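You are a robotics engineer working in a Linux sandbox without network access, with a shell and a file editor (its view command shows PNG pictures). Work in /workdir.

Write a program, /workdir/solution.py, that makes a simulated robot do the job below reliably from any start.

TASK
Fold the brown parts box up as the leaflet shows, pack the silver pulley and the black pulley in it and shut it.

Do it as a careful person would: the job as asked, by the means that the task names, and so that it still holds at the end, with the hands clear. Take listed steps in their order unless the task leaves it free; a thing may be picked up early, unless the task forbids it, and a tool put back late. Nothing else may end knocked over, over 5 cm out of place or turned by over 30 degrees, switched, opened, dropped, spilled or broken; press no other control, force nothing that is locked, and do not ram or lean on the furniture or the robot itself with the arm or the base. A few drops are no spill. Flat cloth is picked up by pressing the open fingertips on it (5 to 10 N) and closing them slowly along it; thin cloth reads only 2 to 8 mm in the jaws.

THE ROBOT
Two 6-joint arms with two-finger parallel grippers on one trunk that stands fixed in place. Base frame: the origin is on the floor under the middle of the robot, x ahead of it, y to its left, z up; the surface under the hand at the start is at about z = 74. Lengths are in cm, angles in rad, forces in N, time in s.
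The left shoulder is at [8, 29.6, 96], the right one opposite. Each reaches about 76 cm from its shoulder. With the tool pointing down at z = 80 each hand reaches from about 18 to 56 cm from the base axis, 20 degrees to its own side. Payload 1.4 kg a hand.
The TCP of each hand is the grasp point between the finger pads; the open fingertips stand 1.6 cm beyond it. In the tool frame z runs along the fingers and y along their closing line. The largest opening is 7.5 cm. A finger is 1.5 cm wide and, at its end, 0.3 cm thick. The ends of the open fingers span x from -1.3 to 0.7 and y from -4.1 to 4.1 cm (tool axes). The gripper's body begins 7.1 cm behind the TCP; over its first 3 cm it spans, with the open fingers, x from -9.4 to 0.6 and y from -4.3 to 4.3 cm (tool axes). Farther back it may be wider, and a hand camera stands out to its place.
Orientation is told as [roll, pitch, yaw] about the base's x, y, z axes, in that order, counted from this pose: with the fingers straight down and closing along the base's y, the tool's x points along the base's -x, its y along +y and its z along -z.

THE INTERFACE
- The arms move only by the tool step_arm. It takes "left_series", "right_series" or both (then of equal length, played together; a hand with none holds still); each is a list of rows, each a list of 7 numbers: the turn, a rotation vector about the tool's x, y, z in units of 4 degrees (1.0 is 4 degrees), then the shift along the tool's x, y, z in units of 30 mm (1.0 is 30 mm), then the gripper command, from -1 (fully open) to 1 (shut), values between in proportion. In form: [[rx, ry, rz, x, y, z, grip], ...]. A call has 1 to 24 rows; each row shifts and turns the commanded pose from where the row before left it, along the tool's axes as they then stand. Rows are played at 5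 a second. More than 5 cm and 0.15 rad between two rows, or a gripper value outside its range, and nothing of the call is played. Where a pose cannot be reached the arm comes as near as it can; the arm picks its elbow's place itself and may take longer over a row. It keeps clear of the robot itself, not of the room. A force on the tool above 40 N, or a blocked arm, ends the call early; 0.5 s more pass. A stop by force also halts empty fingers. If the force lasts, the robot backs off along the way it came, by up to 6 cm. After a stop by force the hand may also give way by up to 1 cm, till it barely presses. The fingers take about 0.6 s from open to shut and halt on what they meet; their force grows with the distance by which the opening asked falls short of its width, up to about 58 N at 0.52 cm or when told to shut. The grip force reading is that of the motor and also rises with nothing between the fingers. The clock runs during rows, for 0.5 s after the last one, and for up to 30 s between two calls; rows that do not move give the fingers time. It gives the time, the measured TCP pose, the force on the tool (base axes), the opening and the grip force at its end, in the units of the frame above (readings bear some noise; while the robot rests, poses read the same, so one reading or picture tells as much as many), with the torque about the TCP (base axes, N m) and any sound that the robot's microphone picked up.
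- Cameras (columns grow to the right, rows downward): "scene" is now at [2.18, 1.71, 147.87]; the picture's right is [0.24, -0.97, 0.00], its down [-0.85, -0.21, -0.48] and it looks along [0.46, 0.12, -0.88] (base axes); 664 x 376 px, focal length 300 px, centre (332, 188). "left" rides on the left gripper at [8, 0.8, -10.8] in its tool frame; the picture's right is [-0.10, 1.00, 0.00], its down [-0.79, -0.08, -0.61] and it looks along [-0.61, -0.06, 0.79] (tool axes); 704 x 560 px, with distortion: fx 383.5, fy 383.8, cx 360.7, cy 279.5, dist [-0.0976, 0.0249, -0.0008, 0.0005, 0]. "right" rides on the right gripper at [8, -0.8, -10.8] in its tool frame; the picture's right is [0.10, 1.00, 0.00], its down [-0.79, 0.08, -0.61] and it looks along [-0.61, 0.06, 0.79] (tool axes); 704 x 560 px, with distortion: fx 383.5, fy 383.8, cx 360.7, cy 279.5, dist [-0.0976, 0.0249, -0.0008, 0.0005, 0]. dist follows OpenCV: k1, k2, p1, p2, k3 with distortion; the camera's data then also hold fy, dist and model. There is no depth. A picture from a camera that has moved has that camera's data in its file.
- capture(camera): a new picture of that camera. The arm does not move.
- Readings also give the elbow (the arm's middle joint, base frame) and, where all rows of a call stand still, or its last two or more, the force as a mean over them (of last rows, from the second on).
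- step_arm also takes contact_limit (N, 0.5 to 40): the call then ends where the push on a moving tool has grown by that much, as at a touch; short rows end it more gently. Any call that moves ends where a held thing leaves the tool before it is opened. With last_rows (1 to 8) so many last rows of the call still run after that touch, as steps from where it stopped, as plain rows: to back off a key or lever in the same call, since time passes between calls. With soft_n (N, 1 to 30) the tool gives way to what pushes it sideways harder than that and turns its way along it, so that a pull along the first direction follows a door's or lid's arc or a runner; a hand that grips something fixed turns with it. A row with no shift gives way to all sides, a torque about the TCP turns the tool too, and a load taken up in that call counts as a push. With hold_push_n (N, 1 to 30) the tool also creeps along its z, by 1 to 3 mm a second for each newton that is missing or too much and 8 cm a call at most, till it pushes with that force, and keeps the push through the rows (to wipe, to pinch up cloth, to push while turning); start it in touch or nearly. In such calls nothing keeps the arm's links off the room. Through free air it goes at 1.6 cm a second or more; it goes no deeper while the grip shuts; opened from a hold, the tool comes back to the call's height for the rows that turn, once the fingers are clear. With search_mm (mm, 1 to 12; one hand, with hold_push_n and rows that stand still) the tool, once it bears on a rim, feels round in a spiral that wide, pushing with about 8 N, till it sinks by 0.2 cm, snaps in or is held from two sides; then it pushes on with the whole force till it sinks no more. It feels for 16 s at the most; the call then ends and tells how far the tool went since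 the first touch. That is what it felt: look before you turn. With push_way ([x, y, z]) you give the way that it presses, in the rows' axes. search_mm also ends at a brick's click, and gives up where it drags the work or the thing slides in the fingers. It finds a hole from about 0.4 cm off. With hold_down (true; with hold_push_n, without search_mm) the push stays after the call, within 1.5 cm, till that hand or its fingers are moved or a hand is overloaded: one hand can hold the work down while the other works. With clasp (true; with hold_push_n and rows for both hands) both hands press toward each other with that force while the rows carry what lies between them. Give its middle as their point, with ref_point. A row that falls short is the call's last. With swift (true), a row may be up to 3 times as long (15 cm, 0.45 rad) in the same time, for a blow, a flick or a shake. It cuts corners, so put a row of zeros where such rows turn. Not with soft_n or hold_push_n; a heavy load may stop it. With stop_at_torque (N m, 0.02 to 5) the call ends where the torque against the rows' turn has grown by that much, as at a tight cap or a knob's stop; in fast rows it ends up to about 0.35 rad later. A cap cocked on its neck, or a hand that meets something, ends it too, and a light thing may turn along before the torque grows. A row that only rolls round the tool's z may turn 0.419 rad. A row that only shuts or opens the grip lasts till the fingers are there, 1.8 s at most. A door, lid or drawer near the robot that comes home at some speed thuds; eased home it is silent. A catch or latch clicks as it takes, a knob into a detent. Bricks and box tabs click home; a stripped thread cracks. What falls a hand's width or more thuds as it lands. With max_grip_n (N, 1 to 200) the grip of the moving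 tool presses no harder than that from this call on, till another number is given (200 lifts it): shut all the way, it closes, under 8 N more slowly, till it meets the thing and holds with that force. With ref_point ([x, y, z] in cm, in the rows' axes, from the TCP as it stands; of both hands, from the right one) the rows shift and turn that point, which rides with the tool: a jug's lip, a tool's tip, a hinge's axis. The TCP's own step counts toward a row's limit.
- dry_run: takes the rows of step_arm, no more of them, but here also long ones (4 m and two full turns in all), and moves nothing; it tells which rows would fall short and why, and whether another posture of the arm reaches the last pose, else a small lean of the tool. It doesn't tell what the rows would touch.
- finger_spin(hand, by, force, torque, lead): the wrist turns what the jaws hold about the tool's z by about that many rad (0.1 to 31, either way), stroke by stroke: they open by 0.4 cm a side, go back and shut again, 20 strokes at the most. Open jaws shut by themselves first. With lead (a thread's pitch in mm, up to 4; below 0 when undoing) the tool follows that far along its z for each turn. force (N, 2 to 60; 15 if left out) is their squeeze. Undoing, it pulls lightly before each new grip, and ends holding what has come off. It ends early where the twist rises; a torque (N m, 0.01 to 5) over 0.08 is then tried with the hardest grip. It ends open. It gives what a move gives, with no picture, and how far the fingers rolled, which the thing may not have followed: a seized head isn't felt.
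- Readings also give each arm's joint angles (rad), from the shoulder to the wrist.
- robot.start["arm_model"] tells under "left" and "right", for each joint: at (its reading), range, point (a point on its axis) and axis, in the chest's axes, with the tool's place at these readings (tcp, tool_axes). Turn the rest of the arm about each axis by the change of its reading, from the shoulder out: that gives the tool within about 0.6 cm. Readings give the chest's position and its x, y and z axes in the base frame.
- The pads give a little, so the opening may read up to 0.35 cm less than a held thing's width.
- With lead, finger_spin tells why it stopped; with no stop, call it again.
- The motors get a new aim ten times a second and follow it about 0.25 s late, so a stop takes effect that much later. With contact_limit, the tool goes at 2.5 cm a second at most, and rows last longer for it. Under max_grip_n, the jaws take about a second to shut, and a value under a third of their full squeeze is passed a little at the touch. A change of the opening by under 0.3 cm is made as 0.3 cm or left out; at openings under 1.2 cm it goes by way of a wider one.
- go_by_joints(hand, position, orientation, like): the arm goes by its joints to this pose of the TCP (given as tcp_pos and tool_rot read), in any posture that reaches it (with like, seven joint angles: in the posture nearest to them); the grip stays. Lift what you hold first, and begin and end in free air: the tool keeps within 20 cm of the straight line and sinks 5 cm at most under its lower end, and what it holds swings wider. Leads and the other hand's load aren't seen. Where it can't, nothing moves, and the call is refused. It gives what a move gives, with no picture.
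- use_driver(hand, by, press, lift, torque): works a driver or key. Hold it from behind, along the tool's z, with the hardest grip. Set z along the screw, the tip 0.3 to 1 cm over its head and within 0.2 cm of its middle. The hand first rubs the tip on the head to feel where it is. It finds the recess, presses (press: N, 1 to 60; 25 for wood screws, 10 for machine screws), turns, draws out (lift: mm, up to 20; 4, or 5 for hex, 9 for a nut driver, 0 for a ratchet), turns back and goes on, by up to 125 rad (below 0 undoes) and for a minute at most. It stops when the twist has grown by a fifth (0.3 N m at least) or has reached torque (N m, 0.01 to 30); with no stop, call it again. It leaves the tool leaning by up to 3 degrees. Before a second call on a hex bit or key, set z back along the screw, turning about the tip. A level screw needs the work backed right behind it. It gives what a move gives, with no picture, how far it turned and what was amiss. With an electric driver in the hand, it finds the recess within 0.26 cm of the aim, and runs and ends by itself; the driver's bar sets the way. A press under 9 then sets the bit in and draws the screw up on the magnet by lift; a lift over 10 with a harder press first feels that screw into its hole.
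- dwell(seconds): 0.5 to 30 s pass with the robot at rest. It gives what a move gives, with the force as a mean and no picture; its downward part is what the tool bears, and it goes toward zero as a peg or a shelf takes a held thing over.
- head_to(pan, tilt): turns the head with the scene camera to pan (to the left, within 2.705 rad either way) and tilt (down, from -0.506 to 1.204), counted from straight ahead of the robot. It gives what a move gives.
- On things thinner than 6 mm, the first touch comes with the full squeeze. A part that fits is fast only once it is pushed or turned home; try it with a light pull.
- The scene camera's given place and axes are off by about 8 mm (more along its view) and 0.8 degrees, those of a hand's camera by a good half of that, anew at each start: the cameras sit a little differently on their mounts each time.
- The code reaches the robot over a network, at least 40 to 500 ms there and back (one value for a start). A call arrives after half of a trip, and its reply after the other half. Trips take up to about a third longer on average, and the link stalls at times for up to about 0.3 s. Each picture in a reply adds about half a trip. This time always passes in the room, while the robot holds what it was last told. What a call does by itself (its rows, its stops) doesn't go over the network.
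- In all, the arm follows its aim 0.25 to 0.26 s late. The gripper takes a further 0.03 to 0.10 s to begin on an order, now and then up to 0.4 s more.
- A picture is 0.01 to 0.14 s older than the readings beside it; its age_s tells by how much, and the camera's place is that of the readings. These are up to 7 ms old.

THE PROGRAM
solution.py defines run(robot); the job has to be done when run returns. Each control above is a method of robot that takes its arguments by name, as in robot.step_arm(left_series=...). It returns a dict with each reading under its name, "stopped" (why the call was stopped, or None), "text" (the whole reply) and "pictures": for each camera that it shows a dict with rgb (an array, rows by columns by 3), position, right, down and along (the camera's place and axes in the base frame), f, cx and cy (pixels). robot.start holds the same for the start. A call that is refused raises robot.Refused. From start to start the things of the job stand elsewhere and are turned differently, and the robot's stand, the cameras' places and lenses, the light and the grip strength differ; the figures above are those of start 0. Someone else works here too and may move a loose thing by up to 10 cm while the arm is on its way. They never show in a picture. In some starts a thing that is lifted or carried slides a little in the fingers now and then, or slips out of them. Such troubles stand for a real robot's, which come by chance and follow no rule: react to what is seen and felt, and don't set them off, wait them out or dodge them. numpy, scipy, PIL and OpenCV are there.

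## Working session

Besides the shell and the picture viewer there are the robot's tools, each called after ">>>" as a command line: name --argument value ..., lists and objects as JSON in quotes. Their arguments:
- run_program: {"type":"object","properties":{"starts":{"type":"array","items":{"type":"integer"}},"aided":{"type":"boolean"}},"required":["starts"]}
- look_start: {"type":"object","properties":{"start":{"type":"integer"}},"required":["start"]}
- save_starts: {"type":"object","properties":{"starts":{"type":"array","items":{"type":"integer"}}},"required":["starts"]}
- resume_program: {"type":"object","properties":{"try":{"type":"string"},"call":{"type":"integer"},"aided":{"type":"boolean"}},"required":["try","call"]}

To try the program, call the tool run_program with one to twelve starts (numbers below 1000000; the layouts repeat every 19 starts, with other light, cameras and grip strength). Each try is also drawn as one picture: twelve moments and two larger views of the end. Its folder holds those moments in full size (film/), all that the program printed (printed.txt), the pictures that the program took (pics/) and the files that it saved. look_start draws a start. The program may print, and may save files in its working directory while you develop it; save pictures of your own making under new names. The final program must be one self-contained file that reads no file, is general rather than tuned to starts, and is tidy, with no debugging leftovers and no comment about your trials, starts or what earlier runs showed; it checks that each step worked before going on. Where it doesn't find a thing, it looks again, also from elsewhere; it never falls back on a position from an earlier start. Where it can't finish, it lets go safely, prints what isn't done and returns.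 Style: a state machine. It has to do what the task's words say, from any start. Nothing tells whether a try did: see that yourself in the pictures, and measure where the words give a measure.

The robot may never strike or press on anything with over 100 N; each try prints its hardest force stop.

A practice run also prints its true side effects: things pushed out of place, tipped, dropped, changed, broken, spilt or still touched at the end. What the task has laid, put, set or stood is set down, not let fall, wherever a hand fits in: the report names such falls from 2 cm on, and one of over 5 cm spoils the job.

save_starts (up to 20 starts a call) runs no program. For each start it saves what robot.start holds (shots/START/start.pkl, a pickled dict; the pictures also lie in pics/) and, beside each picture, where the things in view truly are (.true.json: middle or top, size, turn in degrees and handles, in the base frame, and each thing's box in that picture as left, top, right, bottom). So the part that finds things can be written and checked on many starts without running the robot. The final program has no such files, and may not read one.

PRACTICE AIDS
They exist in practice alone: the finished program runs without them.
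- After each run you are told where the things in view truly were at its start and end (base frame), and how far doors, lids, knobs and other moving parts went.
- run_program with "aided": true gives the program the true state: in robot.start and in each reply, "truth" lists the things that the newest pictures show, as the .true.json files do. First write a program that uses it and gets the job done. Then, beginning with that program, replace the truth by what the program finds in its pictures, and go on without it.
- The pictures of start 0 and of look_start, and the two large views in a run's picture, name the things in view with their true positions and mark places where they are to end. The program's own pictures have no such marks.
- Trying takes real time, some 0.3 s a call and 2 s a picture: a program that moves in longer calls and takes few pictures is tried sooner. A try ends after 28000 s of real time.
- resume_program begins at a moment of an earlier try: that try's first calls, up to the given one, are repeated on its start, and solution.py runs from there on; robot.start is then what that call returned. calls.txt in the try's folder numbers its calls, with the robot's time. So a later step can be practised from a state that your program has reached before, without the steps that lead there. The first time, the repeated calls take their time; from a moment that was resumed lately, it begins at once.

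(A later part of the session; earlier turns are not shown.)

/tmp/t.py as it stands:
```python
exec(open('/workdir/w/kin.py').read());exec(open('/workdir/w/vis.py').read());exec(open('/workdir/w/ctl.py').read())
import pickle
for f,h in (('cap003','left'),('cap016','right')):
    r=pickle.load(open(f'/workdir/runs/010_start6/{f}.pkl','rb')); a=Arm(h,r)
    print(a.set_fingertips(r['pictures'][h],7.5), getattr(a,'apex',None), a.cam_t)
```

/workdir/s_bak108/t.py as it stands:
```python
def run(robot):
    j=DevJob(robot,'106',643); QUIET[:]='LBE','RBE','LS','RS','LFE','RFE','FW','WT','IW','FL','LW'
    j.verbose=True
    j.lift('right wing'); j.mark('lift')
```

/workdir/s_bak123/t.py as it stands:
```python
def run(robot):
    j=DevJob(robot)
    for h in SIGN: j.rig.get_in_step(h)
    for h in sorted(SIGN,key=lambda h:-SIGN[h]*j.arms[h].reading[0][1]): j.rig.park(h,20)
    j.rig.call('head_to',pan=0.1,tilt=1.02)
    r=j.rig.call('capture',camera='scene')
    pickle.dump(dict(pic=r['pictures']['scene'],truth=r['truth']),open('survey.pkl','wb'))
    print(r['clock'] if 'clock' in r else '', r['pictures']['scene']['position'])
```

```bash
cd /workdir; wc -l s/*.py; cat s/t.py; cat s/k_states.py
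```

```text
   140 s/a_kin.py
    89 s/b_box.py
   231 s/c_rig.py
   278 s/d_eye.py
   137 s/e_ways.py
   210 s/f_base.py
   173 s/g_ready.py
   258 s/h_fold.py
   109 s/j_lid.py
   103 s/k_states.py
     2 s/t.py
    95 s/x_dev.py
  1825 total
def run(robot):
    DevJob(robot).run()
    # ---- the states

    def learn_hands(self):
        self.calibrate_scene()
        for hand in SIGN:
            self.calibrate(hand, 9)

    def centre(self):
        self.choose_home()
        self.note('home', self.home)
        self.slide_to(Frame.on_table(*self.home))
        self.calibrate_scene()
        for hand in SIGN:
            self.calibrate(hand, 4)

    def raise_sides(self):
        for name in ('right side', 'left side'):
            self.crease(name, 70)

    def fold_ears(self):
        for name in EARS:
            self.repeat(lambda: self.fold_ear(name, 150), lambda: self.angles[name] > 78, f'the {name} does not stay in')
            self.mark(name)
        for name in ('left side', 'right side'):
            self.set_side(name, 93)

    def bend_hem(self):
        self.crease('inner wall', 33)
        self.repeat(self.crease_top, lambda: self.angle('inner wall') > 70, 'the wall top does not stay bent')

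    def close_front(self):
        self.crease('front wall', 15)
        self.repeat(self.lock, lambda: self.angles['front wall'] > 82, 'the front wall does not lock')

    def fold_lid_panels(self):
        self.crease('flap', 48, 105)
        for name in ('left wing', 'right wing'):
            self.crease(name, 88, 165)

    def stand_back_wall(self):
        self.repeat(self.raise_back, lambda: self.angles['back wall'] + self.angles['lid'] > 18, 'the back wall does not stay up')

    def shut(self):
        self.close_lid()

    def repeat(self, step, done, trouble):
        for _ in range(3):
            if not done():
                step()
        if not done():
            raise Setback(trouble)

    def withdraw(self):
        """Set down what is held, and draw both hands back from whatever they touch."""
        for hand, arm in self.arms.items():
            tip, R = arm.actual()
            if hand == self.load and arm.opening > 1:
                self.set_down(Way(self.box.into(vec(*tip[:2], TABLE + grip_offset(R)[2])), self.box.R.T @ R), OPEN)
            elif tip[2] < TABLE + 22:
                back = max([8 * Z] + [-length * R[:, 2] for length in (8, 5, 3)][::-1], key=lambda b: min(self.rig.room(hand, tip + b, R)[0], 0.05) - 0.001 * b @ R[:, 2])
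                arm.trim, width = NONE, min(OPEN, arm.opening + 1.5 * (arm.opening > 0.2))
                self.rig.move({hand: [Way(tip, R, width, rows=5), Way(tip + back, R, rows=6)]}, max_grip_n=200)
        self.load = None
        self.rig.rest()

    def run(self, state='survey'):
        setbacks = 0
        while state:
            step, touches, after = STATES[state]
            try:
                if setbacks:
                    self.withdraw()
                    if self.rig.bench:
                        self.sense(None, touches)
                step(self)
                state, setbacks = after, 0
                self.mark(f'> {state}')
            except Setback as setback:
                print(f'{state}: {setback}')
                setbacks += 1
                self.mark('setback')
                if setbacks > self.patience:
                    return


SIDES = [(name, 0, 100) for name in ('left side', 'right side')]
HEM = [('inner wall', 0, 100), ('wall top', 0, 100)]
LID = [('back wall', 0, 95), ('lid', -10, 95)]
# name: what is done, the creases that it may change (with their range), the next state
STATES = {
    'survey': (Job.survey, [], 'learn the hands'),
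    'learn the hands': (Job.learn_hands, [], 'clear the pulleys away'),
    'clear the pulleys away': (Job.clear_away, [], 'centre the blank'),
    'centre the blank': (Job.centre, [], 'raise the sides'),
    'raise the sides': (Job.raise_sides, SIDES, 'fold the ears'),
    'fold the ears': (Job.fold_ears, SIDES + [(name, -50, 115) for name in EARS], 'bend the hem'),
    'bend the hem': (Job.bend_hem, HEM, 'close the front'),
    'close the front': (Job.close_front, [('front wall', 0, 100)] + HEM, 'fold the flap and wings'),
    'fold the flap and wings': (Job.fold_lid_panels, [(name, 0, 115) for name in ('flap', 'left wing', 'right wing')], 'raise the back wall'),
    'raise the back wall': (Job.stand_back_wall, LID, 'pack the pulleys'),
    'pack the pulleys': (Job.pack, [], 'shut the lid'),
    'shut the lid': (Job.shut, LID, None),
}
```

```bash
cd /workdir; cat s/h_fold.py
```

```text
    # ---- folding

    def pinch_at(self, name):
        fold = FOLDS[name]
        pinches = [Pinch(fold, hand, along, flip, pitch) for hand in SIGN for along in np.linspace(-fold.slack, fold.slack, 5)
                   for flip in (0, 1) for pitch in (-24, -12, 0, 12, 22)]
        avoid = Shape(self.angles).rims(without=[name] + ['front wall'] * (name == 'inner wall'))
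        pinch = pinches[self.pick([(p.hand, p.keys(), 0.25 * abs(p.R[2, 0])) for p in pinches], 'the ' + name, avoid)]
        self.note('pinch', name, pinch.hand, pinch.point, math.degrees(math.asin(pinch.R[2, 0])))
        self.rig.park(OTHER[pinch.hand])
        return pinch

    def hover(self, hand, way):
        self.approach(hand, way)
        self.sense(hand)

    def reach_out(self, name):
        """How far beyond its crease a panel reaches, with what it carries."""
        shape, fold = Shape(self.angles), FOLDS[name]
        carried = CARRIES[NAMES.index(name)][RIM_PANEL] & ~np.isin(RIM_PANEL, [NAMES.index(ear) for ear in EARS]) & (np.abs(RIM[:, 1] + 16.7) > 0.15)
        return float(((shape.points()[carried, :2] - fold.point) @ fold.outward).max())

    def land(self, pinch, name, roll, wide, press):
        """Come down astride the panel and stand the inner finger on the card."""
        aside = pinch.out * np.clip(pinch.inset + self.reach_out(name) + 0.8 - wide, 0, 1.5)
        above = [pinch.way(-2.3, wide, lift=lift) for lift in (7, 1)]
        self.hover(pinch.hand, above[0]._replace(tip=above[0].tip + aside))
        self.move(pinch.hand, [above[1]._replace(tip=above[1].tip + aside), pinch.way(-2.3, wide, lift=0.8, rows=2), pinch.way(-2.3, wide, 0, 2),
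                               pinch.way(roll, wide, press, 4)], max_grip_n=200)

    def leave_pinch(self, pinch, name, roll, width, press, most):
        wide = min(OPEN, max(6.3, width + 1))
        self.move(pinch.hand, [pinch.way(roll, width + 0.3, press, jaws=min(OPEN, width + 1)), pinch.way(roll, wide, press * 0.8, 2),
                               pinch.way(roll / 2, wide, press / 2, 4), pinch.way(0, wide, 0, 4), pinch.way(0, wide, lift=7)],
                  max_grip_n=200)
        self.sense(pinch.hand, [(name, -1, most)] + [('wall top', 0, most / 2)] * (name == 'inner wall'))

    def bite(self, name):
        """Take a flat panel by its cut edge and roll the hand, far enough for the panel to stay off the mat."""
        pinch, now, press = self.pinch_at(name), max(self.angle(name), 0), 27
        pinch.inset = 1.0
        hand, span = pinch.hand, pinch.inset + pinch.edge(now)[0]
        dip, clear = -20 / span, pinch.inset + self.reach_out(name) + 0.8 - span

        def sliding(aside, lift, push=NONE, rows=1):
            way = pinch.way(1.7 * dip, span, lift=lift)
            return Way(way.tip + pinch.out * aside, way.R, span, push, rows)
        self.hover(hand, pinch.way(0, span, lift=7))
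        self.steer(hand, [sliding(clear, 5), sliding(clear, 1.2), sliding(clear, 1.2, rows=2)], max_grip_n=200)
        self.move(hand, [sliding(clear, 0, -Z * 3, 4), sliding(-0.5, 0, -Z * 3 - pinch.out * 3, 5)])
        self.move(hand, [pinch.way(dip, span, press / 3, 3), pinch.way(dip, span, press, 2)])
        self.move(hand, [pinch.way(dip, span, press, jaws=0), pinch.way(dip, span, press, 4, jaws=0)], max_grip_n=25)
        span = self.arms[hand].opening
        self.move(hand, [pinch.way(roll, span, press, jaws=0) for roll in range(0, 33, 4)])
        if self.arms[hand].opening > pinch.fold.length - 1:
            self.rig.wait(5)
        self.note('held', name, self.arms[hand].opening)
        self.leave_pinch(pinch, name, 32, span, press, 50)

    def lift(self, name):
        """Raise a panel that is just off the mat by rolling the hand with its edge held on the outer finger."""
        pinch, now, press = self.pinch_at(name), self.angle(name), 26
        hand, (out, height) = pinch.hand, pinch.edge(now)
        pinch.inset = np.clip(OPEN - 0.5 - self.reach_out(name), 0.9, 2.8)
        width, roll = pinch.inset + out - 0.5, min(3, 3 * height - 1.5)
        self.land(pinch, name, roll, min(OPEN, pinch.inset + self.reach_out(name) + 0.8), press)
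        self.move(hand, [pinch.way(roll, width, press, 2), pinch.way(roll, width, press)])
        pinch.inset, ways = self.arms[hand].opening - out - 0.1, []
        for angle in np.arange(now + 6, 88, 6):
            if roll < ROLL - 2:
                roll, span = pinch.touching(angle, height)
                width = min(width, span - 0.012 * (angle - now))
                ways.append(pinch.way(roll + width / 2, width, press))
        self.move(hand, ways + ways[-1:])
        self.rig.wait(10)
        self.note('held', name)
        self.leave_pinch(pinch, name, roll, width, press, 75)

    def crease(self, name, goal, most=None):
        """Work on a panel till it stays at the goal angle, bending it no farther than `most`."""
        for _ in range(8):
            now = self.angle(name)
            if now >= goal:
                return
            if now < 9:
                self.bite(name)
            elif name in ('front wall', 'inner wall'):
                self.lift(name)
            elif 'side' in name:
                self.bear_on(name, 22)
            else:
                self.set_crease(name, most)
            self.mark(name)
        raise Setback(f'the {name} does not stay up')

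    def push_over(self, name, angle, spots, press):
        """Hold the box down with one hand and push a panel over to that angle with the other. Both stay there."""
        fold, now = FOLDS[name], min(self.angles[name], 85)
        thumbs = [Thumb(fold, hand, R, along) for R, _ in upright_tools((0, 12, 22)) for along in (-1.5, 0, 1.5) for hand in SIGN]
        thumbs = [t for t in thumbs if t.overhang < 0.3]
        options = [(t.hand, [t.way(now, lift=6, aside=1.2), t.way(now, aside=1.2), t.way(angle), t.way(angle, lift=-3)],
                    0.1 * max(t.overhang, -0.1) + 0.1 * abs(t.R[2, 2] + 1)) for t in thumbs]
        i, (holder, hold) = self.pick_with_holder(options, spots, 'the ' + name, Shape(self.angles).rims(without=[name]))
        thumb, hand = thumbs[i], thumbs[i].hand
        self.note('thumb', hand, thumb.point, thumb.overhang, thumb.R[:, 0], thumb.R[:, 2], hold.tip)
        self.rig.park(hand)
        self.hold_down(holder, hold, press)
        self.hover(hand, thumb.way(now, lift=6, aside=1.2))
        self.touch_off(hand, thumb.way(now, aside=1.2))
        self.move(hand, [thumb.way(now, rows=4, aside=0.8)])
        arm, arc = self.arms[hand], np.arange(now, 181)

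        def push(at):
            inward = np.interp(at, (20, 45, 80, 130, 170), (6, 6, 3.5, 3, 0)) * (now < 45 or min(1, (at - now) / 25))
            return -thumb.out * inward + Z * np.interp(at, (10, 30, 60, 80, 125, 155), (3, 4, 3, 0, 0, -4)) * min(1, (at - now) / 15)
        self.move(hand, [thumb.way(now, push(now), 4), thumb.way(now, push(now), 2)])
        thumb.point = thumb.point + thumb.out * np.clip((arm.actual()[0] - arm.goal[0]) @ self.box.R @ thumb.out, -1, 0.5) * (now < 45)
        self.rig.move({holder: [Way(*self.arms[holder].goal, push=self.box.R @ thumb.out * 3 - Z * press, rows=2)]})
        track, arm.trim = np.array([thumb.way(at).tip for at in arc]), NONE
        for _ in range(30):
            at = arc[np.argmin(np.linalg.norm((track - self.box.into(arm.actual()[0])) * (Z + np.abs(thumb.out)), axis=1))]
            if at > angle - 8:
                break
            ahead = min(at + 16, angle)
            self.steer(hand, [thumb.way(ahead, push(ahead), 2)], axes=0.8 * (Z + np.abs(thumb.out)), most=4)
        return thumb, holder

    def set_crease(self, name, angle):
        """Bend a panel of the lid far over and hold it there, so that it stays upright."""
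        thumb, holder = self.push_over(name, angle, [(x, y) for x in (-4.5, -2, 2, 4.5) for y in (18.5, 20.5, 22.5)] if 'wing' in name else [(0, 0), (0, 3), (0, 15)], 15)
        if angle > 150:
            self.move(thumb.hand, [thumb.way(angle, -Z * 7, 3)])
        self.rig.wait(15)
        self.note('held', name)
        self.arms[thumb.hand].trim = NONE
        self.move(thumb.hand, [thumb.way(a) for a in np.linspace(angle, 0.42 * angle, 10)] + [thumb.way(0.42 * angle, lift=6)])
        self.let_go(holder)
        self.sense(thumb.hand, [(name, 0, 115)])

    def bear_on(self, name, force):
        """Push a side wall over till its ears meet the floor and bear on it there. After that it stays wherever it is
        put near upright, and it is left leaning out a little, so that its ears clear the floor."""
        thumb, holder = self.push_over(name, 130, [(x, y) for x in (-3, 0, 3) for y in (-4, 0, 4)], 18)
        hand, out, way = thumb.hand, thumb.out, thumb.way
        self.move(hand, [way(a, -(Z + out * slant) * f, 4) for a, f, slant in ((133, 8, 0.6), (138, 14, 0.5), (144, force * 0.85, 0.4), (150, force, 0.3))])
        self.rig.wait(15)
        self.note('held')
        self.move(hand, [way(145, -Z * 4 - out * 3, 5)] + [way(a) for a in np.linspace(135, 70, 8)] + [way(70, lift=3)])
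        behind = -CARD - thumb.lead[0] - (finger_corners(thumb.R, thumb.SHORT) @ out).max()
        self.move(hand, [way(125, lift=3.5, aside=behind), way(125, rows=4, aside=behind)])
        for stage in np.array_split(np.linspace(110, 66, 9), 3):
            self.steer(hand, [way(a, out, aside=behind) for a in stage])
        self.note('held')
        self.move(hand, [way(125, rows=4, aside=behind), way(125, lift=6, aside=behind)])
        self.let_go(holder)
        self.angles.update({ear: -30 for ear in EARS if ear.startswith(name[:4])})
        self.sense(hand, [(name, 60, 100)] + [(ear, -60, 10) for ear in EARS if ear.startswith(name[:4])])

    def set_side(self, name, angle):
        """Take a side wall by its faces and set it upright."""
        fold, now = FOLDS[name], 90

        def way(pinch, at, width, back=0.0, rows=1):
            Q = about(pinch.axis, at - 90)
            return Way(pinch.point + Q @ Z * (1.1 + back), Q @ pinch.R, width, NONE, rows)
        pinches = [Pinch(fold, hand, along, flip, pitch) for hand in SIGN for along in (-2, 0, 2) for flip in (0, 1) for pitch in (-20, -10, 0, 10, 20)]
        pinch = pinches[self.pick([(p.hand, [way(p, now, 4, 7), way(p, now, 4), way(p, angle, 4), way(p, angle, 4, 7)], 0.25 * abs(p.R[2, 0]))
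                                   for p in pinches], 'the ' + name)]
        hand = pinch.hand
        self.rig.park(OTHER[hand])
        self.hover(hand, way(pinch, now, 4, 7))
        self.steer(hand, [way(pinch, now, 4, rows=4)], tries=2)
        self.move(hand, [way(pinch, now, 0, rows=6), way(pinch, angle, 0, rows=6), way(pinch, angle, 0, rows=4)], max_grip_n=10)
        self.note('held', name)
        self.move(hand, [way(pinch, angle, 4, rows=5), way(pinch, angle, 4, 7)], max_grip_n=200)
        self.angles[name] = angle
        self.sense(hand, [(name, 65, 100)])

    def fold_ear(self, name, goal, seconds=10):
        """Sweep an ear round with the shut fingertips, and hold it there."""
        side = min(self.angles[name.split()[0] + ' side'], 90)
        start = -65 if self.angles[name] < 20 else self.angles[name] - 35
        sweeps = [Sweep(name, side, hand, R, follow) for hand in SIGN for R, _ in upright_tools((0, 14, 25)) for follow in (0, 0.3, 0.6)]
        options = [(s.hand, [s.way(start, lift=6)] + [s.way(a) for a in (start, 20, 80, goal)], s.penalty()) for s in sweeps]
        spots = [(x, y) for x in (-4, 4) for y in (-12, -4, 4, 14, 22)]
        i, (holder, hold) = self.pick_with_holder(options, spots, 'the ' + name)
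        hand, way = sweeps[i].hand, sweeps[i].way
        self.note('ear', hand, holder, hold.tip, sweeps[i].R[:, 2], sweeps[i].R[:, 0], [round(float(sweeps[i].touch(a, 1.5)[3]), 1) for a in (10, 40, 85, 130)], sweeps[i].follow, options[i][2])
        self.rig.park(hand)
        self.hold_down(holder, hold, 12)
        self.hover(hand, way(start, lift=6))
        self.steer(hand, [way(start, rows=5)], max_grip_n=200)
        for stage in np.array_split(np.linspace(start, goal, 30), 5):
            self.steer(hand, [way(a, 0.7) for a in stage], axes=(0.5, 0.5, 0.5))
        self.move(hand, [way(goal, 0.7, rows=2)])
        self.rig.wait(seconds)
        self.note('held', name)
        self.move(hand, [way(a, height=1.2) for a in np.linspace(goal, 45, 10)] + [way(45, lift=6)])
        self.let_go(holder)
        self.sense(hand, [(name, -50, 115)])

    def crease_top(self):
        """Push the inner wall upright, take it by its root and roll the hand, so that the narrow wall top stands up too."""
        name, press = 'inner wall', 32
        pinch = self.pinch_at(name)
        hand, arm, pinch.inset = pinch.hand, self.arms[pinch.hand], 2.2
        span, wide = pinch.inset + CARD / 2, min(OPEN, pinch.inset + self.reach_out(name) + 0.8)
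        self.land(pinch, name, -20 / wide, wide, press / 2)
        self.move(hand, [pinch.way(-17 / w, w, press / 2, 2) for w in np.linspace(wide - 0.5, span, 6)] + [pinch.way(-20 / span, span, press, 3)])
        self.move(hand, [pinch.way(-20 / span, span, press, jaws=0), pinch.way(-20 / span, span, press, 4, jaws=0)], max_grip_n=28)
        for roll in (-4, 0, 4, 8, 12, 16, 24, 32, 40):
            span, pinch.inset = arm.opening, arm.opening + 0.3
            self.move(hand, [pinch.way(roll, span, press, 2, jaws=0)] * 2)
        self.rig.wait(10)
        self.note('held', name, arm.opening)
        self.move(hand, [pinch.way(roll, span, press * roll / 60, 2, jaws=0) for roll in (30, 20, 12)])
        tip = pinch.way(12, span).tip
        self.move(hand, [Way(tip + Z * dz, about(pinch.axis, 12) @ pinch.R, width, rows=3) for dz, width in ((0.2, 1.5), (1, 3), (2, 5), (8, 5))], max_grip_n=200)
        self.sense(hand, [('inner wall', 0, 70), ('wall top', 0, 90)])

    def lock(self):
        """Stand the front wall up and roll the hem down over the ears with one hand. The other holds the box down
        meanwhile, and then presses on the wall top till the tabs click into their slots."""
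        wall, hem, clicks = self.angles['front wall'], self.angle('inner wall'), self.rig.clicks
        clamps = [Clamp(hand, yaw, pitch, x) for hand in SIGN for yaw in (0, 180) for pitch in (-30, -20, -10, 12, 24) for x in (-6, -4, 4, 6)]
        options = [(c.hand, [c.way(wall - 15, 50, OPEN, back=6), c.way(90, 50, 5), c.way(90, 0, 1), c.way(90, 0, 1, back=-3)], 0.0) for c in clamps]
        presses = [(hand, [Way(vec(x * share, y, z + tip_drop(R, 0)), R, 0.0) for share, y, z in ((0.6, 1, 7.3), (0.6, 1, CARD), (1, -7.5, 6.5), (1, -7.5, 2.5))], 0.001 * lean)
                   for hand in SIGN for R, lean in upright_tools((0, 14, 28)) for x in (-7, -5, 5, 7)]
        i, j = self.choose(lambda: self.best_pair(options, presses), 'the front wall', 0.1)
        clamp, hand, (presser, (_, hold, over, _), _) = clamps[i], clamps[i].hand, presses[j]
        self.note('clamp', hand, clamp.x, clamp.R[:, 0], hold.tip, hold.R[:, 0], hold.R[:, 2])
        self.rig.park(hand)
        self.hold_down(presser, hold, 20)
        self.hover(hand, clamp.way(wall - 15, 50, OPEN, back=6))
        self.steer(hand, [clamp.way(wall - 15, 50, OPEN, rows=6)], max_grip_n=200)
        for stage in np.array_split(np.linspace(wall, 92, 12), 4):
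            self.steer(hand, [clamp.way(a, 50, OPEN, heading(a + 90) * 6 * (a - wall) / (92 - wall)) for a in stage])
        self.steer(hand, [clamp.on_hem(hem - 30, Y * 6, 8)])
        self.mark('upright')
        for stage in np.array_split(np.linspace(hem, 176, 15), 5):
            self.steer(hand, [clamp.on_hem(a, Y * 5 - Z * np.interp(a, (hem, hem + 30, 180), (0, 4, 2))) for a in stage], axes=(1, 0.3, 0.6), max_grip_n=15)
        shut = clamp.on_hem(180, Y * 2 - Z * 5, 6)._replace(width=0)
        self.steer(hand, [shut], axes=(1, 1, 0))
        self.mark('clamped')
        self.let_go(presser)
        self.steer(presser, [over, over._replace(tip=over.tip - Z * 1.3, rows=3)], tries=2, max_grip_n=200)
        top = over._replace(tip=over.tip - Z * 2.5)
        for force in (8, 18, 25, 29):
            self.move(presser, [top._replace(push=-unit(Z - top.R[:, 2] * [0.4, 0.4, 0]) * force, rows=5)])
        self.rig.wait(4)
        self.mark('pressed')
        self.move(presser, [top._replace(rows=5), over, over._replace(tip=hold.tip + Z * 7)])
        self.move(hand, [shut._replace(push=NONE, width=3)], max_grip_n=200)
        self.move(hand, [clamp.way(90, 0, 4, back=7)])
        self.angles.update(dict.fromkeys(('front wall', 'wall top', 'inner wall', 'left front ear', 'right front ear'), 90))
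        self.rig.park(presser)
        self.sense(hand, [] if self.rig.clicks >= clicks + 2 else [('front wall', 10, 100), ('inner wall', 20, 100), ('wall top', 20, 100)])
```

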